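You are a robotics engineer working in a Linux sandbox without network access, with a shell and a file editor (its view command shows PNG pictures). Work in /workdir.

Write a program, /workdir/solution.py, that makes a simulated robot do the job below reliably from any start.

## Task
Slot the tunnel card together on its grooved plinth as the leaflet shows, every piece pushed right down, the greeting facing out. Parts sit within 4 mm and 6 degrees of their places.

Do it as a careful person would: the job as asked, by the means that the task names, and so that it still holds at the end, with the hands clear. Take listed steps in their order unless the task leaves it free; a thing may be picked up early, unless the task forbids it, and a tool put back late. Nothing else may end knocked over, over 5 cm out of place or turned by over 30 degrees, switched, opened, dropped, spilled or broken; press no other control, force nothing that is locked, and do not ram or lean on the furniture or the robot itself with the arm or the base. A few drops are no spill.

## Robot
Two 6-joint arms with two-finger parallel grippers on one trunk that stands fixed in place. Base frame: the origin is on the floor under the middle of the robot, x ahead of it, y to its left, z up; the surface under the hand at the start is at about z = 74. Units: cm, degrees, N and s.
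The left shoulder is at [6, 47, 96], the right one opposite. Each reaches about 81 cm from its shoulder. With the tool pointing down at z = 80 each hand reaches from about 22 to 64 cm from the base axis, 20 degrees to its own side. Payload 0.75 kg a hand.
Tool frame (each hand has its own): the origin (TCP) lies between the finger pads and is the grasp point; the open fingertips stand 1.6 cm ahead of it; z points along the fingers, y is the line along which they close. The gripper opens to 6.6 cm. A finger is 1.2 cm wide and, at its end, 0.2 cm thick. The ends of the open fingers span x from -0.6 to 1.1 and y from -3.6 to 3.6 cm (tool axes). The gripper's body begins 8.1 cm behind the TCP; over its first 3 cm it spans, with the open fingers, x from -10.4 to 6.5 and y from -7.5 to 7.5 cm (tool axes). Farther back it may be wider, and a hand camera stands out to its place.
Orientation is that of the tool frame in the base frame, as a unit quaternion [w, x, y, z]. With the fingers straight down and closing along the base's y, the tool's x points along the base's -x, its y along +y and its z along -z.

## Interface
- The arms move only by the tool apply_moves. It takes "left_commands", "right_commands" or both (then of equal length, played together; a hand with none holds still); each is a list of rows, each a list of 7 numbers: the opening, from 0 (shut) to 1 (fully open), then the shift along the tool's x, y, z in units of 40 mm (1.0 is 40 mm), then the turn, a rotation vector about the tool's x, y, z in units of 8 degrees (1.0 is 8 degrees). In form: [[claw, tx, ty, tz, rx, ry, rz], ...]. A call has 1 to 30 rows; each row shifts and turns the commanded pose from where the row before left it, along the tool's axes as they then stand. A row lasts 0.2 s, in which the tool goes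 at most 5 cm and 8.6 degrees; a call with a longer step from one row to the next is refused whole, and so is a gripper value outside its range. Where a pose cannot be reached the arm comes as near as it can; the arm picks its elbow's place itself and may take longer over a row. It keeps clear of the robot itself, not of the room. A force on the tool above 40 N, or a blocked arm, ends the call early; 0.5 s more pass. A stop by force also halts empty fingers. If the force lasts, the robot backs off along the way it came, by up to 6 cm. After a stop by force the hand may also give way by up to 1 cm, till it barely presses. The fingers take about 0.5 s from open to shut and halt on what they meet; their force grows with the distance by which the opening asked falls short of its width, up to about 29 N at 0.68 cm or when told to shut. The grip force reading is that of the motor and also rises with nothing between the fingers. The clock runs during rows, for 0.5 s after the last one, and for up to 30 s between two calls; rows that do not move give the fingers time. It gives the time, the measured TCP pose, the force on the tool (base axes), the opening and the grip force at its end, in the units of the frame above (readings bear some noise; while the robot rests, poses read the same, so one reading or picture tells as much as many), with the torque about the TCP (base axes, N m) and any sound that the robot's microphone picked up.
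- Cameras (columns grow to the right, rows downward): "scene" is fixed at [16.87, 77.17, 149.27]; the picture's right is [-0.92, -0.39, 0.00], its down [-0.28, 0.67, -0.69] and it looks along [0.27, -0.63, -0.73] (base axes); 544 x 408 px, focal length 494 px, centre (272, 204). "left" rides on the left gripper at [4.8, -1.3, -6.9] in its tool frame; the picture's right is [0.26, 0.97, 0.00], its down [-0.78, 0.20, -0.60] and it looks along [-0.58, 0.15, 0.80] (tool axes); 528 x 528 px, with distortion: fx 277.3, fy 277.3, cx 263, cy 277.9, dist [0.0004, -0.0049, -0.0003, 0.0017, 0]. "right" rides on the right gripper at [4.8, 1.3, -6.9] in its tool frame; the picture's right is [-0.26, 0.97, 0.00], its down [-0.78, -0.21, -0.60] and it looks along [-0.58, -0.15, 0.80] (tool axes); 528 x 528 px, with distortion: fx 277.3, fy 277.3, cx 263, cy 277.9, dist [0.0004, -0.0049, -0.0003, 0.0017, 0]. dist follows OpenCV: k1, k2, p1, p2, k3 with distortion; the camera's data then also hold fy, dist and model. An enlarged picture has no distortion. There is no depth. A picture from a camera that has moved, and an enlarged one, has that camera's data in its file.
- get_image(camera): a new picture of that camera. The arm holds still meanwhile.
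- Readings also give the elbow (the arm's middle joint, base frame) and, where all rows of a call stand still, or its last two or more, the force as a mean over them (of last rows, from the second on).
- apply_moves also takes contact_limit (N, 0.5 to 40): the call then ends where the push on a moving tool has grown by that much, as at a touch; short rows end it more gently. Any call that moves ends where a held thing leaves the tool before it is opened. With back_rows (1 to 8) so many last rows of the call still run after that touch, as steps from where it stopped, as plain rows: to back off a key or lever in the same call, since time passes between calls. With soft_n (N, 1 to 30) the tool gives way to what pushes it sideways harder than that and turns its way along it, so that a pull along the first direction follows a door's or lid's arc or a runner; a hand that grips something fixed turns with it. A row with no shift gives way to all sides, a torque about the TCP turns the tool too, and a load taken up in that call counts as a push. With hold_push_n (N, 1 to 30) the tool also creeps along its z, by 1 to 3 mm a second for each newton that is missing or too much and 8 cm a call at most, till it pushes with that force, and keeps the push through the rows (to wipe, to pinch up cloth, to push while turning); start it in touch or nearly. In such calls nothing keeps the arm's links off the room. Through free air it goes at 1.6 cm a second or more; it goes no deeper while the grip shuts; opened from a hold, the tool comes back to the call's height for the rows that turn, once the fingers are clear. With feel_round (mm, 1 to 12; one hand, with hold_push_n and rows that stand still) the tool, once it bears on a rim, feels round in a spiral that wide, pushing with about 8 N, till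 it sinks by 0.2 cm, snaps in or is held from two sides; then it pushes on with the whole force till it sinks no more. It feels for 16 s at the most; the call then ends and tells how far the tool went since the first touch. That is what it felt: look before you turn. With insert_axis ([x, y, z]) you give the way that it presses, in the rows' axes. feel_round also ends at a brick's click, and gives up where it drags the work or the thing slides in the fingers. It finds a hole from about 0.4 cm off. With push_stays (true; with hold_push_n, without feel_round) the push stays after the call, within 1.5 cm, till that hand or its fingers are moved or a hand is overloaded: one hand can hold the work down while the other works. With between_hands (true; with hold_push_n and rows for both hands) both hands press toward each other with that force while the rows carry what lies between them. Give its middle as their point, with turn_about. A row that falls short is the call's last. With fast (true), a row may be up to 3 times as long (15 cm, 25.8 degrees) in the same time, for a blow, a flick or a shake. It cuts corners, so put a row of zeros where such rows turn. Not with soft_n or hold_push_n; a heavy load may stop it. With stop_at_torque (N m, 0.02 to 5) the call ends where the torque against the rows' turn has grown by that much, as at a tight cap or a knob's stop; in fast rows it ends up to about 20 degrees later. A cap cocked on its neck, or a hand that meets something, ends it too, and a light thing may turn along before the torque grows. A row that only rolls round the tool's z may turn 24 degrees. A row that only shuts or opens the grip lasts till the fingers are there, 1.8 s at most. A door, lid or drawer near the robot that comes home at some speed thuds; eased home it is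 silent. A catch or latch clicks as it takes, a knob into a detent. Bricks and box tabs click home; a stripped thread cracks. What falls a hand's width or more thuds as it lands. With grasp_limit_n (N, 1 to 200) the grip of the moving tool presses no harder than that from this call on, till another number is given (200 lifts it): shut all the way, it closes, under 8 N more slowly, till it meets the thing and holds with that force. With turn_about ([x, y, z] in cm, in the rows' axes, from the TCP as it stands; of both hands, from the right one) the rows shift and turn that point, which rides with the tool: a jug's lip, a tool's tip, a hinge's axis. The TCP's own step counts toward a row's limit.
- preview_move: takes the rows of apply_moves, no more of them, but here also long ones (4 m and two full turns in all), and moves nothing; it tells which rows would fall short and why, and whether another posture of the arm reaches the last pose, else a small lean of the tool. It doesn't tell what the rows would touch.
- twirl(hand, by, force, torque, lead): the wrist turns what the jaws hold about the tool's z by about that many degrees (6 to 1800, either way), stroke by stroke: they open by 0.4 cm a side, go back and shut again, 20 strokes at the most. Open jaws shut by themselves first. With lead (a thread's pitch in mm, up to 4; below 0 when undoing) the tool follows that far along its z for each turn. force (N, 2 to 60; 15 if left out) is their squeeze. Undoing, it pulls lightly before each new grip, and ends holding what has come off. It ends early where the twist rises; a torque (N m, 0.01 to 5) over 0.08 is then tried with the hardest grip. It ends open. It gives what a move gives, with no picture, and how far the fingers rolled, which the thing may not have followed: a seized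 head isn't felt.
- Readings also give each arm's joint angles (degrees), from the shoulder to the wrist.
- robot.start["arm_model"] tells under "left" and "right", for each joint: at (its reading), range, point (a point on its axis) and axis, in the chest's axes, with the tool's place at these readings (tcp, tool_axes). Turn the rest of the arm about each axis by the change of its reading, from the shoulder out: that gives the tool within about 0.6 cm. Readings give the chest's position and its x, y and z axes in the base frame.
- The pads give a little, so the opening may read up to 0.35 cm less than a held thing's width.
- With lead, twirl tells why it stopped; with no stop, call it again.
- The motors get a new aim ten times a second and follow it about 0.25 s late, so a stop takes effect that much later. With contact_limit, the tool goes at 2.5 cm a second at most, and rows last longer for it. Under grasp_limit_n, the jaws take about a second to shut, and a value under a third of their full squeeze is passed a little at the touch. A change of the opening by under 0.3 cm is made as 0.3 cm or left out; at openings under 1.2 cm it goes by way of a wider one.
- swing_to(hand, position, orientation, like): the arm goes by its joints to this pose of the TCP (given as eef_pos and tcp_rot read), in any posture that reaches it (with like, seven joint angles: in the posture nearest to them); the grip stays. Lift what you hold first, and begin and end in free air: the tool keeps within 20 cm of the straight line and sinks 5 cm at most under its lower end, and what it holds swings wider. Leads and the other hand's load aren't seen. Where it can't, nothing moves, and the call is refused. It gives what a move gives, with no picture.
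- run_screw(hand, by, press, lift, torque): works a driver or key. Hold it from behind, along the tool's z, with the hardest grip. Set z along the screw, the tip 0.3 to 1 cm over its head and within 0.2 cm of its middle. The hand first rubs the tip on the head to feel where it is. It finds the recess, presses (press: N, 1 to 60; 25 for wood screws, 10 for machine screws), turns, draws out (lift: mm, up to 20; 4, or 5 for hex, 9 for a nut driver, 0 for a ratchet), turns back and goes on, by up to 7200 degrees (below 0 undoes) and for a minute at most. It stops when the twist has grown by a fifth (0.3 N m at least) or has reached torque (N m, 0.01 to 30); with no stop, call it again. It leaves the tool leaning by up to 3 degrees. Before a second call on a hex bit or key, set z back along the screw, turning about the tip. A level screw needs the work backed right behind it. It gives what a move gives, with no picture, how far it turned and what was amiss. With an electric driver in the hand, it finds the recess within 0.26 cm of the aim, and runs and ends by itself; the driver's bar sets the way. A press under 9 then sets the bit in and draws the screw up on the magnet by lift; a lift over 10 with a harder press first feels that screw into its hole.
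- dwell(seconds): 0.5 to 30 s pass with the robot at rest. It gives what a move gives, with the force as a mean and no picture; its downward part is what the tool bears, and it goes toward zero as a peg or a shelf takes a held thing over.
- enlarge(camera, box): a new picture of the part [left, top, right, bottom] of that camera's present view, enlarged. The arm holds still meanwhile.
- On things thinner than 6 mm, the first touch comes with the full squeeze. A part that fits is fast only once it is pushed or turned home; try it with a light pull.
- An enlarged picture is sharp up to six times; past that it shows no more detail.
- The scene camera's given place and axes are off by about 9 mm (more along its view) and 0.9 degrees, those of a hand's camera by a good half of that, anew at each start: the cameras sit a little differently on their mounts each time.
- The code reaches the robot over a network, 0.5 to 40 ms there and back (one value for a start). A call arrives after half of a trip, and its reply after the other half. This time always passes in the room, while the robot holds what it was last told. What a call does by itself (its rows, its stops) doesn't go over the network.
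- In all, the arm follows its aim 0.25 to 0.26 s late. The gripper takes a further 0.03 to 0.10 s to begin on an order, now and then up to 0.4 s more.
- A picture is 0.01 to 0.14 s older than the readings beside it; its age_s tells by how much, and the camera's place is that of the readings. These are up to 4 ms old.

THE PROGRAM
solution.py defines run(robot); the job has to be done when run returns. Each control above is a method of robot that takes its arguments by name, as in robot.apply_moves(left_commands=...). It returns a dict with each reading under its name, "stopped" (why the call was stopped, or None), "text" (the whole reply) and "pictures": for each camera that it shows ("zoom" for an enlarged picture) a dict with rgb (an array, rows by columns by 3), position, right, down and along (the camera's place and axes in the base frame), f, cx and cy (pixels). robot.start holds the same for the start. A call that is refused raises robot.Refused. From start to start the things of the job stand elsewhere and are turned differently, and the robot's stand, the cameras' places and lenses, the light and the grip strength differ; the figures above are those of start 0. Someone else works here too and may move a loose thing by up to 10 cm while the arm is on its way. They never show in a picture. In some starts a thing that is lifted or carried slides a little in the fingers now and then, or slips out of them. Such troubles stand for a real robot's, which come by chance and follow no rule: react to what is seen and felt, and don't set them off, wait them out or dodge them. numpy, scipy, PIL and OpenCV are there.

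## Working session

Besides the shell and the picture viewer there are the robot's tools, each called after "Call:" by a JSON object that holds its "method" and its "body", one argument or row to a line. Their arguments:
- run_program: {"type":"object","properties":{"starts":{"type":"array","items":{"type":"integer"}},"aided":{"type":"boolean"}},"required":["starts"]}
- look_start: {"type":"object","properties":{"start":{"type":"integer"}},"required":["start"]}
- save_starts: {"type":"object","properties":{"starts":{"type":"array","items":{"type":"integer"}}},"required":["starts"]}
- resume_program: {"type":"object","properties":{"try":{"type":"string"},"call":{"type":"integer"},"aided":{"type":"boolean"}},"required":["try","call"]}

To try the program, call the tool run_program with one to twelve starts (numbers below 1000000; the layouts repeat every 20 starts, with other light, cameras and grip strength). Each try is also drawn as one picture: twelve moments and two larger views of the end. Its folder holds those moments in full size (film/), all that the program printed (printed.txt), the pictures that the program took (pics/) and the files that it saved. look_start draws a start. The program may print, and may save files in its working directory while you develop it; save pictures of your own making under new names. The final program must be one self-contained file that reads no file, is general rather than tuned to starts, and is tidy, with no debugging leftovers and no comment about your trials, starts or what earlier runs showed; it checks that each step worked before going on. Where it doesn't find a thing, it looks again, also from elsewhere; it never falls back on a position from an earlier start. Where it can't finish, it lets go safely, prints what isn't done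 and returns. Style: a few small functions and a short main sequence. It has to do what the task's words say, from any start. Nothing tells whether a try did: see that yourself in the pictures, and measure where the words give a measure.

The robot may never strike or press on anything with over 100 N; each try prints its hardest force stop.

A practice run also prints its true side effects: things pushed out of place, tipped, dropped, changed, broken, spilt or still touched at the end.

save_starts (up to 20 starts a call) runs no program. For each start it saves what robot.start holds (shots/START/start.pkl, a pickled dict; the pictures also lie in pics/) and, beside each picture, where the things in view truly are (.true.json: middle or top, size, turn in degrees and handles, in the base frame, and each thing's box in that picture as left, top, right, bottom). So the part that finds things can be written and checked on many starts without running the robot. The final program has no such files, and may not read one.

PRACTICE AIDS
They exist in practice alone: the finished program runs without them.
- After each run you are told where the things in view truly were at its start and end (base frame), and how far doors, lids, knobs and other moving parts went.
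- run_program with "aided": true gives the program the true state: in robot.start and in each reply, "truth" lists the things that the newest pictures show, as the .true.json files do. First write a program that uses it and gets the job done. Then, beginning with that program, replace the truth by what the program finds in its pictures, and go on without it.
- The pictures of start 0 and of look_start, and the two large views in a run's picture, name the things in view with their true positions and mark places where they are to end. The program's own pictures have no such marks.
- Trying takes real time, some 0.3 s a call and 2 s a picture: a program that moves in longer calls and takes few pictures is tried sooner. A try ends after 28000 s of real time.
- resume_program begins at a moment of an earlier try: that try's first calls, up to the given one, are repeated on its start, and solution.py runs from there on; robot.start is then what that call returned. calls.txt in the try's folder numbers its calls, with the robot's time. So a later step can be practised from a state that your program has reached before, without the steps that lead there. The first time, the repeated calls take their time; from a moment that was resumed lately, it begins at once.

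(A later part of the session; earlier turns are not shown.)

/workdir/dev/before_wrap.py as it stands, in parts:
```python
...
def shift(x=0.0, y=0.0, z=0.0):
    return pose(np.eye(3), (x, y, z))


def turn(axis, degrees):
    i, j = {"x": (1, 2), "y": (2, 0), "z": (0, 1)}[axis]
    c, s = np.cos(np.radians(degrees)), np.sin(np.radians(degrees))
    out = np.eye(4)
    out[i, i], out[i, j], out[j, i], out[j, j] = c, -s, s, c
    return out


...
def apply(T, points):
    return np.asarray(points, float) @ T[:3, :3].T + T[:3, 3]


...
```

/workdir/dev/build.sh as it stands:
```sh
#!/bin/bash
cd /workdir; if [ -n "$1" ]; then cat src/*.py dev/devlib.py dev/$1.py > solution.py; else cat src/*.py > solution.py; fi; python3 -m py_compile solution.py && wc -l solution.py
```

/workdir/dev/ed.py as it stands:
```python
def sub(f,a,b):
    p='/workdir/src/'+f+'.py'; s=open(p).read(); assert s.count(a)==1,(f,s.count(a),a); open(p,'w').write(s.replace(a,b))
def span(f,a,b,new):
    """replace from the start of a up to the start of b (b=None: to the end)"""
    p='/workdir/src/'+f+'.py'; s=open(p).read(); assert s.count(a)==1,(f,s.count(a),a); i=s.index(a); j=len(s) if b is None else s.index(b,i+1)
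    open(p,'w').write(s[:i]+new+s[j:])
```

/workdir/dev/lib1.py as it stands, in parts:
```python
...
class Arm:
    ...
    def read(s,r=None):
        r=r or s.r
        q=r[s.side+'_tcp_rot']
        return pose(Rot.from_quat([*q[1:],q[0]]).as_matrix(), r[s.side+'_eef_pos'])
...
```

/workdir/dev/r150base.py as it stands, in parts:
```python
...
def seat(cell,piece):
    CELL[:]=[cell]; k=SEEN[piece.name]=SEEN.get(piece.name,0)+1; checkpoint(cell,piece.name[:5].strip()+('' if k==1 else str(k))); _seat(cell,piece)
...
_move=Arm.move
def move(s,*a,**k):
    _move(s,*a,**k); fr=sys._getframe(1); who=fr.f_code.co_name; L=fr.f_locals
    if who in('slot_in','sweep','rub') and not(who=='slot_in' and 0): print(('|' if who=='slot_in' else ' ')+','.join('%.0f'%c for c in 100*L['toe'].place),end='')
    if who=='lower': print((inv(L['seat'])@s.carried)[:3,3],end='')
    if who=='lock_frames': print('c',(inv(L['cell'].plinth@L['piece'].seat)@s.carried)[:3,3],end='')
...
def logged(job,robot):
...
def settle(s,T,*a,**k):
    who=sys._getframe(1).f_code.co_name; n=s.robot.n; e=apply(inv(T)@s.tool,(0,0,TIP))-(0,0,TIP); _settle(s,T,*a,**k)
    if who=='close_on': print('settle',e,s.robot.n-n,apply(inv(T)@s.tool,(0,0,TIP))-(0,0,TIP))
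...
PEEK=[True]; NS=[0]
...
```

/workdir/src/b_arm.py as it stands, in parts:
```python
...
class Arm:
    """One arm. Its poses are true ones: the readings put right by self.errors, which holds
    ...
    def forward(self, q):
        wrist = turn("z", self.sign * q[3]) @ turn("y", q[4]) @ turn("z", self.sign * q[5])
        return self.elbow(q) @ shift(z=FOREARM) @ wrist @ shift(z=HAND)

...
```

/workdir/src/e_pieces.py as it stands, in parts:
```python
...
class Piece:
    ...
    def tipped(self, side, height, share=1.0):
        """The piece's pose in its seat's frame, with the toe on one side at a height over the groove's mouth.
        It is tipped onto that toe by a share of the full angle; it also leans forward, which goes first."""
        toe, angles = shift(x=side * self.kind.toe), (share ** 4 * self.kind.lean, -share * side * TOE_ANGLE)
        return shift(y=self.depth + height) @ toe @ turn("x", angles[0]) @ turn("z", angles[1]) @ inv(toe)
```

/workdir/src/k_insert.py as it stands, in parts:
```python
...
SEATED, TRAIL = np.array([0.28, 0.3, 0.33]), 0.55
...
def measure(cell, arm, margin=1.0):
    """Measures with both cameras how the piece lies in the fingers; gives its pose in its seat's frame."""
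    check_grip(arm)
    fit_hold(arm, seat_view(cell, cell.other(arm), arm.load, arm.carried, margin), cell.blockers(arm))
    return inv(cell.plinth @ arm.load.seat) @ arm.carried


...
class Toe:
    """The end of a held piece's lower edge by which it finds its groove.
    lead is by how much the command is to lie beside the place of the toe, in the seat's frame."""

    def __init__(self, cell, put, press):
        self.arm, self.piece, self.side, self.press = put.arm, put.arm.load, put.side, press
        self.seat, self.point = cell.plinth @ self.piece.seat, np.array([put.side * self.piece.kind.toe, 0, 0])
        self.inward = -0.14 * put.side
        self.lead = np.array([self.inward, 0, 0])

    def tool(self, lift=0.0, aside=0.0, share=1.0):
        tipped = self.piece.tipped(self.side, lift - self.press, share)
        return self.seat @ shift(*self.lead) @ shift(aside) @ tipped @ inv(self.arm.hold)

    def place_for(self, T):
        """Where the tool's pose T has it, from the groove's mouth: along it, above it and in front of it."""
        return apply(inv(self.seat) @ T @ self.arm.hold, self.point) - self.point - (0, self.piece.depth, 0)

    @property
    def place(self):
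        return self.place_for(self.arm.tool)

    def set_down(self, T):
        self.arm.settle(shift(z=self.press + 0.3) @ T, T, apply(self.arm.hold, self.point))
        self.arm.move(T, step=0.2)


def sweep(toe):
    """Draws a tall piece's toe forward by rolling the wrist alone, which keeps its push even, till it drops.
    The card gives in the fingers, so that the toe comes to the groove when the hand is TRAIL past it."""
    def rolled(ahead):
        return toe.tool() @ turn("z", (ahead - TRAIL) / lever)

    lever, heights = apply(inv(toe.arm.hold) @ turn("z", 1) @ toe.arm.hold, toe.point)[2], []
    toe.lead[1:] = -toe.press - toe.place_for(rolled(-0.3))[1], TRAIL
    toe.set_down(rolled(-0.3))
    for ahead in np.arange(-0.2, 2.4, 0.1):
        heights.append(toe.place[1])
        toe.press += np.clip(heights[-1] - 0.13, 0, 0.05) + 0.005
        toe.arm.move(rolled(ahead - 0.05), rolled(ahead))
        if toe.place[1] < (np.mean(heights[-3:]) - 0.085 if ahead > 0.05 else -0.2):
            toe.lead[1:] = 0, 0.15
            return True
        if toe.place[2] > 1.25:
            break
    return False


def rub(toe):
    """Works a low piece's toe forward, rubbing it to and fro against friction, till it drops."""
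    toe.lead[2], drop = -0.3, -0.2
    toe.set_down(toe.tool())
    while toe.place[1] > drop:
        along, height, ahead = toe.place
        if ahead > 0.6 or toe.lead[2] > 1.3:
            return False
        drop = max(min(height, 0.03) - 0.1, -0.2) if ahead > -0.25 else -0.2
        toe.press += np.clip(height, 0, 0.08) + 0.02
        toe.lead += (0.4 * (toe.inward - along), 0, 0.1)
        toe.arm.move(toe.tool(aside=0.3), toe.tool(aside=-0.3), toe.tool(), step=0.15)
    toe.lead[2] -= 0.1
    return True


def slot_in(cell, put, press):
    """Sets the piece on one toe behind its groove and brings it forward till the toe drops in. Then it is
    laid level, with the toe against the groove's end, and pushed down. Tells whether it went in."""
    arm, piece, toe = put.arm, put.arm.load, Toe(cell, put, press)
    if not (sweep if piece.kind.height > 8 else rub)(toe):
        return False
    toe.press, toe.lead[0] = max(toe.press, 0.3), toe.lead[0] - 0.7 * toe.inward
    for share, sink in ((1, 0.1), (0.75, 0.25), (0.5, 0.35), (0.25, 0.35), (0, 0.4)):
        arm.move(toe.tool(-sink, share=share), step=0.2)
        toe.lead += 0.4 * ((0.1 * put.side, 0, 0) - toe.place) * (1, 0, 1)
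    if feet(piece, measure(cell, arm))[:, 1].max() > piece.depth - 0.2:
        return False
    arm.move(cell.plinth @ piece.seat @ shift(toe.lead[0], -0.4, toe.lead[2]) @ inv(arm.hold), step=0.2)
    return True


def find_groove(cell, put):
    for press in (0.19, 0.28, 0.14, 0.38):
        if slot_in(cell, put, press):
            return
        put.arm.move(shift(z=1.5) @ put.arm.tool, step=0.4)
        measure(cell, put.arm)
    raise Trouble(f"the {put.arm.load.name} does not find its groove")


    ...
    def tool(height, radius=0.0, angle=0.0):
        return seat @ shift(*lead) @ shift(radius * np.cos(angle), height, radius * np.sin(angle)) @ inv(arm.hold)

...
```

```bash
cd /workdir; ls runs | wc -l; for f in runs/0[6-9]*/printed.txt; do c=$(grep -v '^$' $f | grep -i -E "setback|not done|held up|fingers|no way|not " | cut -c1-110 | sort | uniq -c | tr '\n' ';' | cut -c1-330); [ -n "$c" ] && echo "$(basename $(dirname $f)): $c"; done
```

```text
242
060_start68:       1 Not done {lean:4,tip:8,press:0.17,grow:0.005} ok/0.09/-0 ok/0.11/+1 ok/0.11/+1;      1 Not done {lean:7,tip:8,press:0.17,grow:0.005} ok/0.14/-0 ok/0.07/+0 ok/0.10/+0;      1 Not done {lean:7,tip:8} NO/0.18/+0 ok/0.10/+0 ok/0.15/+0;
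061_start70:       1 Not done {lean:4,tip:8,press:0.17,grow:0.005} NO/0.10/-0 ok/0.11/-0 NO/0.06/-0;      1 Not done {lean:7,tip:8,press:0.17,grow:0.005} NO/0.05/-1 NO/0.10/-1 ok/0.06/-1;      1 Not done {lean:7,tip:8} NO/0.16/-1 NO/0.07/-1 ok/0.05/-1;
062_start67:       1 Not done the plinth is not where it was;      1 Not done {lean:7,tip:8} NO/0.51/+0;
063_start67:       1 Not done the left arm does not reach [29.6 23.9 83.2];
064_start72:       1 Not done: CRASH TypeError('<lambda>() takes 4 positional arguments but 5 were given');
064_start73:       1 Not done: CRASH TypeError('<lambda>() takes 4 positional arguments but 5 were given');
064_start74:       1 Not done: CRASH TypeError('<lambda>() takes 4 positional arguments but 5 were given');
064_start75:       1 Not done: CRASH TypeError('<lambda>() takes 4 positional arguments but 5 were given');
064_start76:       1 Not done: CRASH TypeError('<lambda>() takes 4 positional arguments but 5 were given');
064_start77:       1 Not done: CRASH TypeError('<lambda>() takes 4 positional arguments but 5 were given');
064_start78:       1 Not done: CRASH TypeError('<lambda>() takes 4 positional arguments but 5 were given');
064_start79:       1 Not done: CRASH TypeError('<lambda>() takes 4 positional arguments but 5 were given');
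064_start80:       1 Not done: CRASH TypeError('<lambda>() takes 4 positional arguments but 5 were given');
064_start84:       1 Not done: CRASH TypeError('<lambda>() takes 4 positional arguments but 5 were given');
066_start72:       1 Not done: yellow back panel, purple frame, green frame, pink frame, white frame, left strip, right strip, oran;      6 the plinth would not face the robot.;
066_start73:       1 the left strip does not go down.;
066_start74:       1 the orange butterfly is not seen in the fingers.;
066_start79:       1 the left strip is not seen in its place.;
066_start80:       1 the left strip is not seen in its place.;      1 the pink frame does not find its groove.;
066_start83:       1 Not done: yellow back panel, purple frame, green frame, pink frame, white frame, left strip, right strip, oran;      6 the plinth would not face the robot.;
066_start84:       1 Not done: purple frame, green frame, pink frame, white frame, left strip, right strip, orange butterfly, blue ;      6 the purple frame does not find its groove.;
070_start84:       1 Not done: purple frame, green frame, pink frame, white frame, left strip, right strip, orange butterfly, blue ;      6 the purple frame does not find its groove.;
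071_start84:       1 Not done {lean:4} ok0.8/0.2/-0.4 ok0.8/0.3/-0.1 miss1.3/0.1/-0.5 ok0.4/0.1/-0.3;      1 Not done {} miss1.4/0.1/-0.7 ok0.4/0.1/-0.0 miss1.3/0.1/-0.6 ok0.8/0.3/-0.0;
072_start84:       1 Not done {lean:12} FALSE0.0/0.0/-0.1 miss1.3/0.0/+0.0 ok0.7/0.2/-0.3 ok0.6/0.2/-0.4 far0.4/0.1/-0.0;      1 Not done {lean:7,press:0.12} ok0.7/0.2/-0.4 ok0.7/0.3/-0.2 far0.6/0.2/-0.4 ok0.7/0.3/-0.1 far0.3/0.1/-0.4;      1 Not done {lean:7,tip:12} ok0.9/0.3/-0.5 ok0.6/0.2/-0.1 ok0.6/0.3/+0.3 ok0.5/0.2/-0.2 ok0.4/0.2/-0.1;
073_start80:       1 Not done {tip:12,lean:5,press:0.17} ok0.3/0.1/-0.5 ok0.2/0.1/-0.3 ok0.7/0.3/-0.3 ok0.5/0.2/-0.6;      1 Not done {tip:12,press:0.14} ok0.7/0.2/-0.9 ok0.7/0.2/-0.4 ok0.2/0.0/-0.2 ok0.2/0.1/-0.4;      1 Not done {tip:12} ok0.3/0.2/-0.5 ok0.8/0.2/-0.3 ok0.2/0.0/-0.3 ok0.8/0.3/-0.3;
075_start90:       2 the left strip does not go down.;
076_start94:       1 Setback: the left strip does not go down.;
076_start96:       1 Setback: the fingers missed the green frame.;      1 Setback: the views of the plinth disagree.;
076_start97:       1 Setback: the right strip does not go down.;
077_start105:       1 Setback: the right arm was held up: stopped in row 4 (right hand): the force on the tool passed its limit at 4;
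077_start108:       1 Not done: blue butterfly, greeting plaque;      1 Not done: taking the hands away;     12 Setback: the right arm was held up: out of reach.;
077_start112:       1 Not done: orange butterfly, blue butterfly, greeting plaque;      6 Setback: no way to seat the orange butterfly.;
084_start119:       1 the left strip is not right down in its place.;
084_start122:       1 the greeting plaque does not find its groove.;
085_start70:       1 the left strip does not go down.;
086_start133:       1 Setback: the blue butterfly is not right down in its place.;
086_start136:       1 Setback: the fingers missed the green frame.;      1 Setback: the views of the plinth disagree.;
086_start137:       1 Setback: the left strip does not go down.;
087_start136:       1 the fingers missed the green frame.;
094_start105:       1 the plinth is not where it was.;
094_start136:       1 the left strip does not go down.;      1 the plinth is not where it was.;
094_start143:       1 the plinth is not where it was.;
095_start150:       1 Not done: white frame, left strip, right strip, orange butterfly, blue butterfly, greeting plaque;      1 Setback: the left arm was held up: stopped in row 23 (left hand): the held thing left the tool; the commanded ;      3 Setback: the white frame does not find its groove.;      2 Setback: the white frame is not in its
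095_start151:       1 Setback: no clear way for the right arm.;      1 Setback: the plinth is not where it was.;
095_start156:       1 Setback: the plinth is not where it was.;
```

```bash
cd /workdir; ls runs/095_start150 | head; cat runs/095_start150/printed.txt; tail -30 runs/095_start150/calls.txt | cut -c1-200; grep -c . runs/095_start150/calls.txt; grep -n -i -E "slip|left the|thud|stopp" runs/095_start150/calls.txt | head
```

```text
calls.txt
film
film.png
pics
printed.txt
solution.py
Setback: the white frame does not find its groove.
Setback: the white frame does not find its groove.
Setback: the white frame does not find its groove.
Setback: the left arm was held up: stopped in row 23 (left hand): the held thing left the tool; the commanded pose is now the measured one.
Setback: the white frame is not in its holder.
Setback: the white frame is not in its holder.
Not done: white frame, left strip, right strip, orange butterfly, blue butterfly, greeting plaque
986 2066.9 s apply_moves
987 2066.9 s enlarge
988 2073.5 s apply_moves
989 2074.3 s apply_moves
990 2079.8 s apply_moves
991 2079.8 s enlarge
992 2084.9 s apply_moves
993 2091.7 s apply_moves
994 2091.7 s enlarge
995 2096.7 s apply_moves
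996 2096.8 s enlarge
997 2101.8 s apply_moves
998 2101.8 s enlarge
999 2103.7 s apply_moves
1000 2109.3 s apply_moves
1001 2113.2 s apply_moves
1002 2113.2 s enlarge
1003 2118.4 s apply_moves
1004 2118.4 s enlarge
1005 2124.2 s apply_moves
1006 2128.4 s apply_moves
1007 2128.5 s enlarge
1008 2132.3 s apply_moves
1009 2139.2 s apply_moves
1010 2139.2 s enlarge
1011 2143.8 s apply_moves
1012 2143.9 s enlarge
1013 2149.4 s apply_moves
1014 2149.4 s enlarge
1015 2155.3 s apply_moves
1015
```

```bash
cd /workdir; cp -r src src_bak_1730; cat > /tmp/e.py <<'EOF'
exec(open('/workdir/dev/ed.py').read())
sub('k_insert','''    lead is by how much the command is to lie beside the place of the toe, in the seat's frame."""

    def __init__(self, cell, put, press):
''','''    lead is by how much the command is to lie beside the place of the toe, in the seat's frame;
    start is where the toe is to come down, from the groove forward."""

    def __init__(self, cell, put, press, onward):
''')
sub('k_insert','''        self.inward = -0.14 * put.side
        self.lead = np.array([self.inward, 0, 0])
''','''        self.inward, self.start = -0.14 * put.side, onward - 0.24
        self.lead = np.array([self.inward, 0, onward])
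''')
sub('k_insert','''    def set_down(self, T):
        self.arm.settle(shift(z=self.press + 0.3) @ T, T, apply(self.arm.hold, self.point))
        self.arm.move(T, step=0.2)
''','''    def set_down(self, roll=0.0):
        """Sets the toe on the plinth with the wrist rolled so far; again if it comes down beside its start."""
        for _ in range(3):
            T = self.tool() @ turn("z", roll)
            self.arm.settle(shift(z=self.press + 0.3) @ T, T, apply(self.arm.hold, self.point))
            self.arm.move(T, step=0.2)
            _, height, ahead = self.place
            if height < -0.08 or abs(ahead - self.start) < 0.17:
                break
            self.lead[2] += 0.7 * (self.start - ahead)
''')
sub('k_insert','''    toe.lead[1:] = -toe.press - toe.place_for(rolled(-0.3))[1], TRAIL
    toe.set_down(rolled(-0.3))
''','''    toe.lead += (0, -toe.press - toe.place_for(rolled(-0.3))[1], TRAIL)
    toe.set_down((-0.3 - TRAIL) / lever)
''')
sub('k_insert','''    toe.lead[2], drop = -0.3, -0.2
    toe.set_down(toe.tool())
''','''    toe.lead[2], drop = toe.lead[2] - 0.3, -0.2
    toe.set_down()
''')
sub('k_insert','def slot_in(cell, put, press):','def slot_in(cell, put, press, onward):')
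sub('k_insert','Toe(cell, put, press)\n','Toe(cell, put, press, onward)\n')
sub('k_insert','''    for press in (0.19, 0.28, 0.14, 0.38):
        if slot_in(cell, put, press):
''','''    for press, onward in ((0.19, 0), (0.24, 0.12), (0.12, 0.2), (0.34, -0.05)):
        if slot_in(cell, put, press, onward):
''')
EOF
python3 /tmp/e.py; cp dev/r150base.py dev/r150c.py; cat >> dev/r150c.py <<'EOF'
        PEEK[0]=False
        _sd=Toe.set_down
        _mv=Arm.move
        def mv(s,*a,**k):
            fr=sys._getframe(1); who=fr.f_code.co_name; Lc=fr.f_locals
            _move(s,*a,**k)
            if who=='set_down': print(' down',Lc['self'].place,end='')
            if who in('slot_in','sweep','rub'): print(('|' if who=='slot_in' else ' ')+','.join('%.0f'%c for c in 100*Lc['toe'].place),end='')
        Arm.move=mv
        for press,onward in ((0.19,0),(0.19,0),(0.24,0.12),(0.12,0.2),(0.19,0),(0.24,0.12),(0.12,0.2),(0.34,-0.05)):
            print('\nTRY',press,onward)
            ok=slot_in(cell,put,press,onward)
            if ok:
                L.move(cell.plinth@piece.seat@shift(y=2.4)@inv(L.hold),step=0.3)
                L.move(cell.plinth@piece.seat@piece.tipped(put.side,1.2)@inv(L.hold),step=0.4)
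            else: L.move(shift(z=1.5)@L.tool,step=0.4)
            measure(cell,L)
    logged(job,robot)
EOF
dev/build.sh r150c
```

```text
1868 solution.py
```

Call:
{"method": "resume_program", "body": {
  "try": "095_start150",
  "call": 360,
  "aided": true
}}

```text
start 150: the program ran to its end; ended at 1010 s after 235 calls; force stops 0; side effects: layer white is still touched; picture: runs/099_start150/film.png
truly, at the start (base frame, cm): grooved plinth middle [45.2, 19.2, 76.3], turned -10.0 degrees; yellow back panel middle [51.5, 50.9, 80.7], turned -91.0 degrees; purple frame middle [40.1, -12.4, 80.7], turned -91.0 degrees; green frame middle [32.3, 51.4, 80.7], turned -91.0 degrees; pink frame middle [49.6, -12.7, 80.7], turned -91.0 degrees; white frame middle [41.7, 51.2, 80.7], turned -91.0 degrees; slotted strip middle [46.2, 36.0, 76.8], turned -91.0 degrees; slotted strip middle [36.7, 36.3, 76.8], turned -91.0 degrees; orange card butterfly middle [31.0, -9.4, 78.1], turned -91.0 degrees; blue card butterfly middle [31.3, 2.6, 78.1], turned -91.0 degrees; greeting plaque middle [43.3, 2.5, 76.9], turned -91.0 degrees; grey project board middle [40.7, 19.4, 75.1], turned -91.0 degrees; tunnel card leaflet middle [71.6, 13.6, 87.3], turned -93.0 degrees
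truly, at the end (base frame, cm): grooved plinth middle [32.7, 16.4, 76.3], turned -92.0 degrees; yellow back panel middle [38.5, 16.1, 81.9], turned -93.0 degrees; purple frame middle [36.5, 16.2, 81.9], turned -93.0 degrees; green frame middle [34.5, 16.4, 81.9], turned -92.0 degrees; pink frame middle [32.5, 16.4, 81.9], turned -92.0 degrees; white frame middle [29.9, 17.9, 86.2], turned -87.0 degrees; slotted strip middle [46.0, 35.9, 76.8], turned -92.0 degrees; slotted strip middle [36.5, 36.2, 76.8], turned -92.0 degrees; orange card butterfly middle [30.6, -9.4, 78.1], turned -92.0 degrees; blue card butterfly middle [31.0, 2.6, 78.1], turned -92.0 degrees; greeting plaque middle [43.0, 2.4, 76.9], turned -92.0 degrees; grey project board middle [40.5, 19.3, 75.1], turned -92.0 degrees; tunnel card leaflet middle [71.6, 13.6, 87.3], turned -93.0 degrees

yel 0.10 pur 0.07 gre 0.06 pin 0.01 whi 4.57 t14 y5 lef 18.18 y-90 rig 27.20 y-90 ora 31.32 blu 9.14 gre 21.81
```

```bash
cd /workdir; cat runs/099_start150/log.txt | cut -c1-420
```

```text
{'name': 'grooved plinth', 'centre': [33.5, 15.4, 76.3], 'size': [16.0, 15.0, 2.4], 'yaw': -92.0, 'tilt': 0, 'foot_top_z': [75.1, 77.5]}

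== white frame held l-4.8/-45h 0.44 -1 0 363
P 0.86 0.63 [ 0.09 -0.07 -0.14] P 0.92 0.78 [-0.03 -0.    0.04] 0.72 0.72 0.73 d [ 0.09  0.    0.    0.39 -0.34  0.01] at [-0.38  6.67  0.14  6.68 -0.65 11.  ] 369
P 0.92 0.75 [ 0.01  0.   -0.03] 0.74 0.73 0.74 d [ 0.02  0.   -0.01 -0.05 -0.02 -0.01] at [-0.46  2.94  0.22  6.   -0.1  11.27] 373

TRY 0.19 0
 down [ 0.16  0.11 -0.52] down [ 0.09  0.09 -0.19] 17,8,-10 19,7,-7 23,2,11 24,3,9 22,-0,19 22,-2,30 22,-4,43 16,-15,49|19,-17,16|7,-44,23|1,-51,16|-3,-55,15|-14,-61,16P 0.84 0.6 [-0.11 -0.02 -0.09] 0.70 0.70 0.69 d [-0.    0.04  0.    0.11  0.25  0.26] at [-0.07  0.61 -0.04  0.33  0.22  0.23] 398
|-0,-115,-17CATCH True
P 0.88 0.64 [-0.15 -0.02 -0.24] 0.72 0.71 0.71 d [ 0.   -0.03 -0.   -0.09 -0.17  0.01] at [-0.08  3.5   0.2   6.87 -0.33 11.85] 404

TRY 0.19 0
 down [ 0.17  0.08 -0.42] down [ 0.23  0.08 -0.34] 23,7,-35 25,1,-16 22,0,-5 22,-0,-7 22,-3,9 22,-4,15 24,-4,20 23,-5,24 25,-5,36 24,-5,43 26,-5,49 27,-5,60 27,-7,72 25,-7,75 25,-9,91 28,-8,97 29,-10,111 29,-6,113 25,-7,126CATCH False
P 0.89 0.66 [0.03 0.   0.02] 0.71 0.71 0.71 d [0.02 0.06 0.   0.21 0.02 1.17] at [ 0.11  4.38  0.76  2.48  5.1  13.91] 431

TRY 0.24 0.12
 down [ 0.18  0.11 -0.3 ] down [ 0.15  0.07 -0.23] 19,6,-15 19,4,-5 19,3,-2 19,-1,17 21,-1,19 23,-6,36 20,-9,47 5,-21,61|6,-31,31|6,-55,22|2,-66,23|-6,-61,17|-13,-66,8P 0.81 0.63 [-0.11 -0.14  0.43] 0.70 0.69 0.69 d [-0.02  0.04 -0.   -0.77  0.54  0.27] at [-0.07  0.55 -0.03 -0.74  0.08  0.04] 451
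|-2,-116,-2CATCH True
P 0.94 0.7 [-0.05 -0.   -0.23] 0.75 0.75 0.75 d [ 0.02 -0.02  0.    0.63 -0.58  0.04] at [-0.04  3.76 -0.03  8.13 -0.7  11.84] 457

TRY 0.12 0.2
 down [ 0.13  0.16 -0.28] down [ 0.21  0.14 -0.04] 19,13,-3 23,12,-4 23,8,12 24,8,11 24,4,32 22,3,39 24,2,44 22,0,52 24,-1,60 23,0,65 25,-1,76 24,-2,86 27,1,87 28,-2,114 26,-3,120 29,-2,121 27,-1,120 23,-1,125 23,1,131CATCH False
P 0.96 0.84 [-0.05 -0.34  1.18] 0.74 0.73 0.73 d [-0.02 -0.02  0.01  0.22  0.02 -1.39] at [-0.2   4.09  0.26  2.66  4.01 11.35] 485

TRY 0.19 0
 down [ 0.17  0.11 -0.48] down [ 0.16  0.09 -0.3 ] 19,6,-19 19,8,-9 19,6,-2 18,6,5 22,3,8 23,-1,25 23,-1,24 22,-3,37 22,-7,49 11,-30,69|4,-23,34|0,-44,26|0,-49,28|-5,-49,7|-12,-59,12P 0.82 0.66 [-0.08 -0.12  0.27] 0.72 0.73 0.73 d [ 0.03  0.11 -0.02 -0.96  0.65  0.12] at [-0.05  0.69 -0.04 -1.19  0.11 -0.14] 509
|7,-106,-4CATCH True
P 0.96 0.81 [-0.01  0.08 -0.54] 0.74 0.74 0.74 d [ 0.   -0.11  0.01  0.78 -0.69 -0.12] at [-0.13  3.7   0.1   7.99 -0.78 11.58] 515

TRY 0.24 0.12
 down [ 0.1   0.08 -0.36] down [ 0.1   0.07 -0.24] 16,5,-18 19,4,-9 20,-1,10 21,1,7 22,-1,22 23,-3,31 23,-4,43 14,-22,53|10,-33,19|1,-57,24|-7,-62,11|-10,-74,8|-18,-73,8P 0.95 0.84 [-0.07 -0.04 -0.01] 0.74 0.67 0.73 d [-0.    0.02 -0.01 -0.22  0.63  0.65] at [-0.07  0.56 -0.04 -0.34  0.13  0.47] 536
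|6,-118,-6CATCH True
P 0.96 0.81 [-0.21 -0.07 -0.74] 0.71 0.71 0.72 d [ 0.    0.01  0.01  0.21 -0.54 -0.04] at [-0.07  3.6   0.12  7.19 -0.71 11.74] 542

TRY 0.12 0.2
 down [ 0.04  0.09 -0.2 ] 9,6,-17 12,5,-8 13,4,-3 15,3,3 14,2,11 13,-2,28 12,-3,35 -0,-14,49|6,-26,21|2,-52,18|-10,-52,7|-13,-57,6|-15,-73,7P 0.92 0.79 [-0.08 -0.05  0.06] 0.72 0.73 0.73 d [ 0.    0.03 -0.01 -0.28  0.45  0.57] at [-0.02  0.49 -0.02 -0.5   0.03  0.3 ] 560
|6,-114,3CATCH True
P 0.97 0.81 [-0.14 -0.03 -0.54] 0.68 0.68 0.69 d [ 0.02 -0.03  0.    0.29 -0.51 -0.04] at [-0.11  3.63 -0.    7.36 -0.63 11.84] 566

TRY 0.34 -0.05
 down [ 0.13  0.11 -0.61] down [ 0.15  0.1  -0.35] 20,10,-36 21,5,-22 22,3,-6 24,0,3 25,-2,14 24,-3,21 22,-4,27 20,-5,34 14,-4,41 15,-7,55 16,-8,51 19,-7,51 16,-9,69 18,-9,76 18,-9,82 19,-10,94 19,-11,104 19,-12,113 22,-12,124 23,-9,137CATCH False
P 0.97 0.88 [ 0.02 -0.01  0.06] 0.76 0.74 0.74 d [ 0.    0.04 -0.    0.09  0.1   1.05] at [ 0.    4.5   0.5   1.45  5.73 14.13] 594
REPORT yel 0.10 pur 0.07 gre 0.06 pin 0.01 whi 4.57 t14 y5 lef 18.18 y-90 rig 27.20 y-90 ora 31.32 blu 9.14 gre 21.81
```

```bash
cd /workdir; cp src_bak_1730/k_insert.py src/k_insert.py; cat > /tmp/e.py <<'EOF'
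exec(open('/workdir/dev/ed.py').read())
sub('k_insert','''    def __init__(self, cell, put, press):
''','''    def __init__(self, cell, put, press, onward):
''')
sub('k_insert','''        self.lead = np.array([self.inward, 0, 0])
''','''        self.lead = np.array([self.inward, 0, onward])
''')
sub('k_insert','''    The card gives in the fingers, so that the toe comes to the groove when the hand is TRAIL past it."""
''','''    The card gives in the fingers, so that the toe comes to the groove when the hand is TRAIL past it.
    It cannot be drawn far that way, so it is set down anew till it starts close behind the groove."""
''')
sub('k_insert','''    toe.lead[1:] = -toe.press - toe.place_for(rolled(-0.3))[1], TRAIL
    toe.set_down(rolled(-0.3))
''','''    start = toe.lead[2] - 0.2
    toe.lead += (0, -toe.press - toe.place_for(rolled(-0.3))[1], TRAIL + 0.04)
    for _ in range(4):
        toe.set_down(rolled(-0.3))
        if toe.place[1] < -0.08 or abs(toe.place[2] - start) < 0.11:
            break
        toe.lead[2] += 0.7 * (start - toe.place[2])
''')
sub('k_insert','''    toe.lead[2], drop = -0.3, -0.2
''','''    toe.lead[2], drop = toe.lead[2] - 0.3, -0.2
''')
sub('k_insert','def slot_in(cell, put, press):','def slot_in(cell, put, press, onward):')
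sub('k_insert','Toe(cell, put, press)\n','Toe(cell, put, press, onward)\n')
sub('k_insert','''    for press in (0.19, 0.28, 0.14, 0.38):
        if slot_in(cell, put, press):
''','''    for press, onward in ((0.19, 0), (0.28, 0.08), (0.16, -0.12), (0.36, 0.16)):
        if slot_in(cell, put, press, onward):
''')
EOF
python3 /tmp/e.py; sed -i 's/for press,onward in .*/for press,onward in ((0.19,0),(0.19,0),(0.19,0),(0.28,0.08),(0.19,0),(0.28,0.08),(0.36,0.16),(0.19,0),(0.16,-0.12)):/' dev/r150c.py
dev/build.sh r150c
```

```text
1866 solution.py
```

Call:
{"method": "resume_program", "body": {
  "try": "095_start150",
  "call": 360,
  "aided": true
}}

```text
start 150: the program ran to its end; ended at 1047 s after 258 calls; force stops 0; side effects: layer white is still touched; picture: runs/100_start150/film.png
truly, at the start (base frame, cm): grooved plinth middle [45.2, 19.2, 76.3], turned -10.0 degrees; yellow back panel middle [51.5, 50.9, 80.7], turned -91.0 degrees; purple frame middle [40.1, -12.4, 80.7], turned -91.0 degrees; green frame middle [32.3, 51.4, 80.7], turned -91.0 degrees; pink frame middle [49.6, -12.7, 80.7], turned -91.0 degrees; white frame middle [41.7, 51.2, 80.7], turned -91.0 degrees; slotted strip middle [46.2, 36.0, 76.8], turned -91.0 degrees; slotted strip middle [36.7, 36.3, 76.8], turned -91.0 degrees; orange card butterfly middle [31.0, -9.4, 78.1], turned -91.0 degrees; blue card butterfly middle [31.3, 2.6, 78.1], turned -91.0 degrees; greeting plaque middle [43.3, 2.5, 76.9], turned -91.0 degrees; grey project board middle [40.7, 19.4, 75.1], turned -91.0 degrees; tunnel card leaflet middle [71.6, 13.6, 87.3], turned -93.0 degrees
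truly, at the end (base frame, cm): grooved plinth middle [33.2, 16.6, 76.3], turned -96.0 degrees; yellow back panel middle [39.2, 16.1, 81.9], turned -96.0 degrees; purple frame middle [37.2, 16.2, 81.9], turned -96.0 degrees; green frame middle [35.2, 16.5, 81.9], turned -96.0 degrees; pink frame middle [33.0, 16.6, 81.9], turned -95.0 degrees; white frame middle [30.6, 18.1, 86.3], turned -89.0 degrees; slotted strip middle [46.0, 35.9, 76.8], turned -92.0 degrees; slotted strip middle [36.5, 36.2, 76.8], turned -92.0 degrees; orange card butterfly middle [30.6, -9.4, 78.1], turned -92.0 degrees; blue card butterfly middle [31.0, 2.6, 78.1], turned -92.0 degrees; greeting plaque middle [43.0, 2.4, 76.9], turned -92.0 degrees; grey project board middle [40.5, 19.3, 75.1], turned -92.0 degrees; tunnel card leaflet middle [71.6, 13.6, 87.3], turned -93.0 degrees

yel 0.25[-0.13  0.22  0.  ] t3 pur 0.22[-0.02  0.22  0.  ] t3 gre 0.23[-0.11  0.2   0.  ] t3 pin 0.02 whi 4.60 t14 y7 lef 18.07 y-86 rig 27.10 y-86 ora 31.75 y4 blu 9.59 y4 gre 21.84 y4
```

```bash
cd /workdir; cat runs/100_start150/log.txt | cut -c1-330
```

```text
{'name': 'grooved plinth', 'centre': [33.5, 15.4, 76.3], 'size': [16.0, 15.0, 2.4], 'yaw': -92.0, 'tilt': 0, 'foot_top_z': [75.1, 77.5]}

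== white frame held l-4.8/-45h 0.44 -1 0 363
P 0.85 0.61 [ 0.07 -0.08 -0.12] P 0.93 0.81 [ 0.02  0.02 -0.03] 0.72 0.73 0.73 d [ 0.1  -0.06 -0.    0.37 -0.34 -2.25] at [-0.79  6.22  0.37  6.14 -0.51  8.75] 369
P 0.91 0.73 [ 0.01 -0.    0.01] 0.70 0.70 0.70 d [ 0.01  0.01 -0.   -0.06  0.06 -0.11] at [-0.46  2.89  0.26  5.92 -0.27 11.13] 373

TRY 0.19 0
 down [ 0.05  0.07 -0.43] down [ 0.08 -0.08 -0.11] 8,-15,3 8,-19,5 5,-26,19|0,-34,14|-1,-61,19|-7,-57,15|-9,-61,13|-3,-72,10P 0.89 0.62 [-0.13  0.03 -0.44] 0.68 0.70 0.69 d [-0.06  0.01  0.02  0.14 -0.07  0.19] at [0.06 0.55 0.   0.29 0.46 0.28] 391
|1,-116,-34CATCH True
P 0.91 0.73 [-0.08 -0.01 -0.29] 0.73 0.72 0.72 d [ 0.03 -0.   -0.    0.06  0.03  0.09] at [-0.05  3.7   0.09  7.14 -0.12 12.04] 397

TRY 0.19 0
 down [ 0.16  0.1  -0.4 ] down [ 0.16  0.14 -0.3 ] 20,13,-26 20,10,-16 23,7,-17 25,4,-4 24,2,4 23,-0,13 23,-1,19 24,-0,21 23,-3,38 23,-3,43 22,-5,57 24,-2,54 25,-3,65 26,-4,79 24,-6,90 26,-5,95 30,-3,106 30,-3,116 30,-4,126CATCH False
P 0.91 0.71 [ 0.   -0.    0.05] 0.72 0.73 0.73 d [ 0.03  0.04 -0.    0.2   0.06  0.24] at [ 0.12  4.23  0.79  2.55  4.11 12.82] 427

TRY 0.19 0
 down [ 0.2   0.14 -0.41] down [ 0.11  0.1  -0.19] 17,8,-17 17,6,2 20,5,4 20,5,8 10,-14,26|12,-17,16|2,-46,20|-8,-43,16|-10,-54,8|-12,-55,5P 0.76 0.51 [-0.04 -0.02 -0.04] 0.60 0.68 0.68 d [-0.02  0.13 -0.   -0.51  0.08  0.73] at [-0.06  0.73  0.   -0.55 -0.19  0.48] 447
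|11,-105,-22CATCH True
P 0.91 0.72 [-0.1  -0.01 -0.34] 0.71 0.72 0.72 d [ 0.02 -0.1  -0.01  0.27 -0.17 -0.  ] at [-0.    3.55  0.11  7.05 -0.78 11.9 ] 453

TRY 0.28 0.08
 down [ 0.31  0.12 -0.42] down [ 0.21  0.07 -0.08] 25,9,-11 26,8,-6 30,4,14 33,5,12 16,-27,32|17,-35,18|21,-59,24|-4,-50,12|-11,-62,19|-14,-77,6P 0.77 0.58 [-0.18 -0.03 -0.24] 0.70 0.72 0.70 d [-0.01 -0.   -0.   -0.41  0.26 -0.16] at [-0.02  0.43 -0.02 -0.67  0.28 -0.21] 472
|-11,-117,-28CATCH True
P 0.93 0.74 [-0.08  0.01 -0.29] 0.72 0.71 0.72 d [ 0.04  0.   -0.    0.46 -0.19  0.1 ] at [-0.08  3.67  0.13  7.4  -0.66 11.87] 478

TRY 0.19 0
 down [ 0.22  0.12 -0.57] down [ 0.09  0.11 -0.2 ] 13,9,-13 16,7,-4 15,7,7 14,3,23 15,3,22 17,2,33 10,-13,48|13,-30,11|6,-51,23|-4,-46,17|-9,-55,9|-15,-67,5P 0.9 0.75 [-0.1  -0.04 -0.05] 0.70 0.69 0.69 d [-0.04  0.03  0.   -0.16  0.3   0.82] at [-0.06  0.58  0.01 -0.26 -0.03  0.66] 499
|1,-112,-10CATCH True
P 0.94 0.76 [-0.1  -0.03 -0.41] 0.68 0.67 0.68 d [ 0.02 -0.01  0.    0.1  -0.32 -0.01] at [-0.1   3.66  0.16  7.19 -1.   11.83] 505

TRY 0.28 0.08
 down [ 0.19  0.12 -0.46] down [ 0.17 -0.03 -0.01] 17,-8,9 18,-12,5 20,-18,22 18,-22,33|14,-33,14|12,-46,20|-2,-47,11|-6,-48,11|-11,-60,14P 0.92 0.75 [-0.13 -0.05 -0.2 ] 0.75 0.75 0.75 d [-0.04  0.03  0.   -0.04  0.32 -0.07] at [-0.07  0.57 -0.05 -0.06  0.34 -0.23] 522
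|-19,-112,-15CATCH True
P 0.94 0.77 [-0.1  -0.02 -0.22] 0.64 0.64 0.64 d [ 0.01  0.    0.    0.01 -0.34  0.35] at [ 0.01  3.82  0.08  7.14 -0.62 12.22] 528

TRY 0.36 0.16
 down [ 0.24  0.08 -0.32] down [ 0.25 -0.1  -0.07] 24,-18,3 24,-25,15|20,-38,15|5,-65,14|0,-67,10|-5,-72,12|-13,-71,8P 0.92 0.77 [-0.04 -0.   -0.09] 0.74 0.74 0.74 d [ 0.01  0.03 -0.01 -0.12  0.34  0.36] at [-0.08  0.5  -0.05  0.16  0.22  0.17] 545
|8,-116,-17CATCH True
P 0.95 0.8 [-0.11 -0.02 -0.32] 0.64 0.63 0.63 d [-0.   -0.02  0.    0.1  -0.27 -0.15] at [ 0.08  3.73  0.08  7.41 -0.42 11.84] 551

TRY 0.19 0
 down [ 0.23  0.1  -0.41] down [ 0.2   0.07 -0.26] 22,5,-21 23,4,-15 23,0,-0 25,-0,4 25,-3,18 21,-3,23 23,-5,31 25,-2,30 29,-3,37 28,-4,44 27,-6,62 26,-7,65 26,-9,84 26,-10,93 7,-43,119|0,-48,48|8,-57,41|-4,-69,21|2,-73,17|-8,-75,-0P 0.81 0.56 [-0.08 -0.22 -0.23] 0.70 0.70 0.70 d [ 0.01  0.03  0.01 -1.06 -0.1   0.58] at [-0.    
|9,-117,-9CATCH True
P 0.95 0.77 [-0.01  0.09 -0.44] 0.64 0.64 0.64 d [ 0.03  0.01 -0.02  1.02  0.02 -0.2 ] at [-0.05  3.86  0.12  8.1   0.07 11.73] 585

TRY 0.16 -0.12
 down [ 0.21  0.09 -0.48] down [ 0.2   0.11 -0.39] 23,10,-35 22,7,-24 24,5,-17 20,2,-1 23,3,-5 23,-0,8 23,-2,18 23,-2,24 22,-3,30 23,-2,41 24,-3,46 23,-2,50 27,-2,47 26,-4,67 28,-4,78 28,-6,89 26,-6,95 22,-3,100 24,-4,106 25,-4,118 26,-3,117 28,-3,134CATCH False
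P 0.94 0.77 [ 0.02 -0.03  0.08] 0.72 0.72 0.72 d [ 0.    0.02 -0.    0.16  0.07  1.1 ] at [ 0.19  4.58  0.32  0.81  6.62 14.12] 617
REPORT yel 0.25[-0.13  0.22  0.  ] t3 pur 0.22[-0.02  0.22  0.  ] t3 gre 0.23[-0.11  0.2   0.  ] t3 pin 0.02 whi 4.60 t14 y7 lef 18.07 y-86 rig 27.10 y-86 ora 31.75 y4 blu 9.59 y4 gre 21.84 y4
```

```bash
cd /workdir; cat > /tmp/e.py <<'EOF'
exec(open('/workdir/dev/ed.py').read())
sub('k_insert','''    start = toe.lead[2] - 0.2
    toe.lead += (0, -toe.press - toe.place_for(rolled(-0.3))[1], TRAIL + 0.04)
''','''    start = toe.lead[2] - 0.18
    toe.lead += (0, -toe.press - toe.place_for(rolled(-0.3))[1], TRAIL + 0.05)
''')
sub('k_insert','abs(toe.place[2] - start) < 0.11','abs(toe.place[2] - start) < 0.1')
EOF
python3 /tmp/e.py; sed -n '/^class Toe/,/^def lower/p' src/k_insert.py; dev/build.sh full
```

```text
class Toe:
    """The end of a held piece's lower edge by which it finds its groove.
    lead is by how much the command is to lie beside the place of the toe, in the seat's frame."""

    def __init__(self, cell, put, press, onward):
        self.arm, self.piece, self.side, self.press = put.arm, put.arm.load, put.side, press
        self.seat, self.point = cell.plinth @ self.piece.seat, np.array([put.side * self.piece.kind.toe, 0, 0])
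        self.inward = -0.14 * put.side
        self.lead = np.array([self.inward, 0, onward])

    def tool(self, lift=0.0, aside=0.0, share=1.0):
        tipped = self.piece.tipped(self.side, lift - self.press, share)
        return self.seat @ shift(*self.lead) @ shift(aside) @ tipped @ inv(self.arm.hold)

    def place_for(self, T):
        """Where the tool's pose T has it, from the groove's mouth: along it, above it and in front of it."""
        return apply(inv(self.seat) @ T @ self.arm.hold, self.point) - self.point - (0, self.piece.depth, 0)

    @property
    def place(self):
        return self.place_for(self.arm.tool)

    def set_down(self, T):
        self.arm.settle(shift(z=self.press + 0.3) @ T, T, apply(self.arm.hold, self.point))
        self.arm.move(T, step=0.2)


def sweep(toe):
    """Draws a tall piece's toe forward by rolling the wrist alone, which keeps its push even, till it drops.
    The card gives in the fingers, so that the toe comes to the groove when the hand is TRAIL past it.
    It cannot be drawn far that way, so it is set down anew till it starts close behind the groove."""
    def rolled(ahead):
        return toe.tool() @ turn("z", (ahead - TRAIL) / lever)

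    lever, heights = apply(inv(toe.arm.hold) @ turn("z", 1) @ toe.arm.hold, toe.point)[2], []
    start = toe.lead[2] - 0.18
    toe.lead += (0, -toe.press - toe.place_for(rolled(-0.3))[1], TRAIL + 0.05)
    for _ in range(4):
        toe.set_down(rolled(-0.3))
        if toe.place[1] < -0.08 or abs(toe.place[2] - start) < 0.1:
            break
        toe.lead[2] += 0.7 * (start - toe.place[2])
    for ahead in np.arange(-0.2, 2.4, 0.1):
        heights.append(toe.place[1])
        toe.press += np.clip(heights[-1] - 0.13, 0, 0.05) + 0.005
        toe.arm.move(rolled(ahead - 0.05), rolled(ahead))
        if toe.place[1] < (np.mean(heights[-3:]) - 0.085 if ahead > 0.05 else -0.2):
            toe.lead[1:] = 0, 0.15
            return True
        if toe.place[2] > 1.25:
            break
    return False


def rub(toe):
    """Works a low piece's toe forward, rubbing it to and fro against friction, till it drops."""
    toe.lead[2], drop = toe.lead[2] - 0.3, -0.2
    toe.set_down(toe.tool())
    while toe.place[1] > drop:
        along, height, ahead = toe.place
        if ahead > 0.6 or toe.lead[2] > 1.3:
            return False
        drop = max(min(height, 0.03) - 0.1, -0.2) if ahead > -0.25 else -0.2
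        toe.press += np.clip(height, 0, 0.08) + 0.02
        toe.lead += (0.4 * (toe.inward - along), 0, 0.1)
        toe.arm.move(toe.tool(aside=0.3), toe.tool(aside=-0.3), toe.tool(), step=0.15)
    toe.lead[2] -= 0.1
    return True


def slot_in(cell, put, press, onward):
    """Sets the piece on one toe behind its groove and brings it forward till the toe drops in. Then it is
    laid level, with the toe against the groove's end, and pushed down. Tells whether it went in."""
    arm, piece, toe = put.arm, put.arm.load, Toe(cell, put, press, onward)
    if not (sweep if piece.kind.height > 8 else rub)(toe):
        return False
    toe.press, toe.lead[0] = max(toe.press, 0.3), toe.lead[0] - 0.7 * toe.inward
    for share, sink in ((1, 0.1), (0.75, 0.25), (0.5, 0.35), (0.25, 0.35), (0, 0.4)):
        arm.move(toe.tool(-sink, share=share), step=0.2)
        toe.lead += 0.4 * ((0.1 * put.side, 0, 0) - toe.place) * (1, 0, 1)
    if feet(piece, measure(cell, arm))[:, 1].max() > piece.depth - 0.2:
        return False
    arm.move(cell.plinth @ piece.seat @ shift(toe.lead[0], -0.4, toe.lead[2]) @ inv(arm.hold), step=0.2)
    return True


def find_groove(cell, put):
    for press, onward in ((0.19, 0), (0.28, 0.08), (0.16, -0.12), (0.36, 0.16)):
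        if slot_in(cell, put, press, onward):
            return
        put.arm.move(shift(z=1.5) @ put.arm.tool, step=0.4)
        measure(cell, put.arm)
    raise Trouble(f"the {put.arm.load.name} does not find its groove")


def lower(arm, seat, depth, end):
1820 solution.py
```

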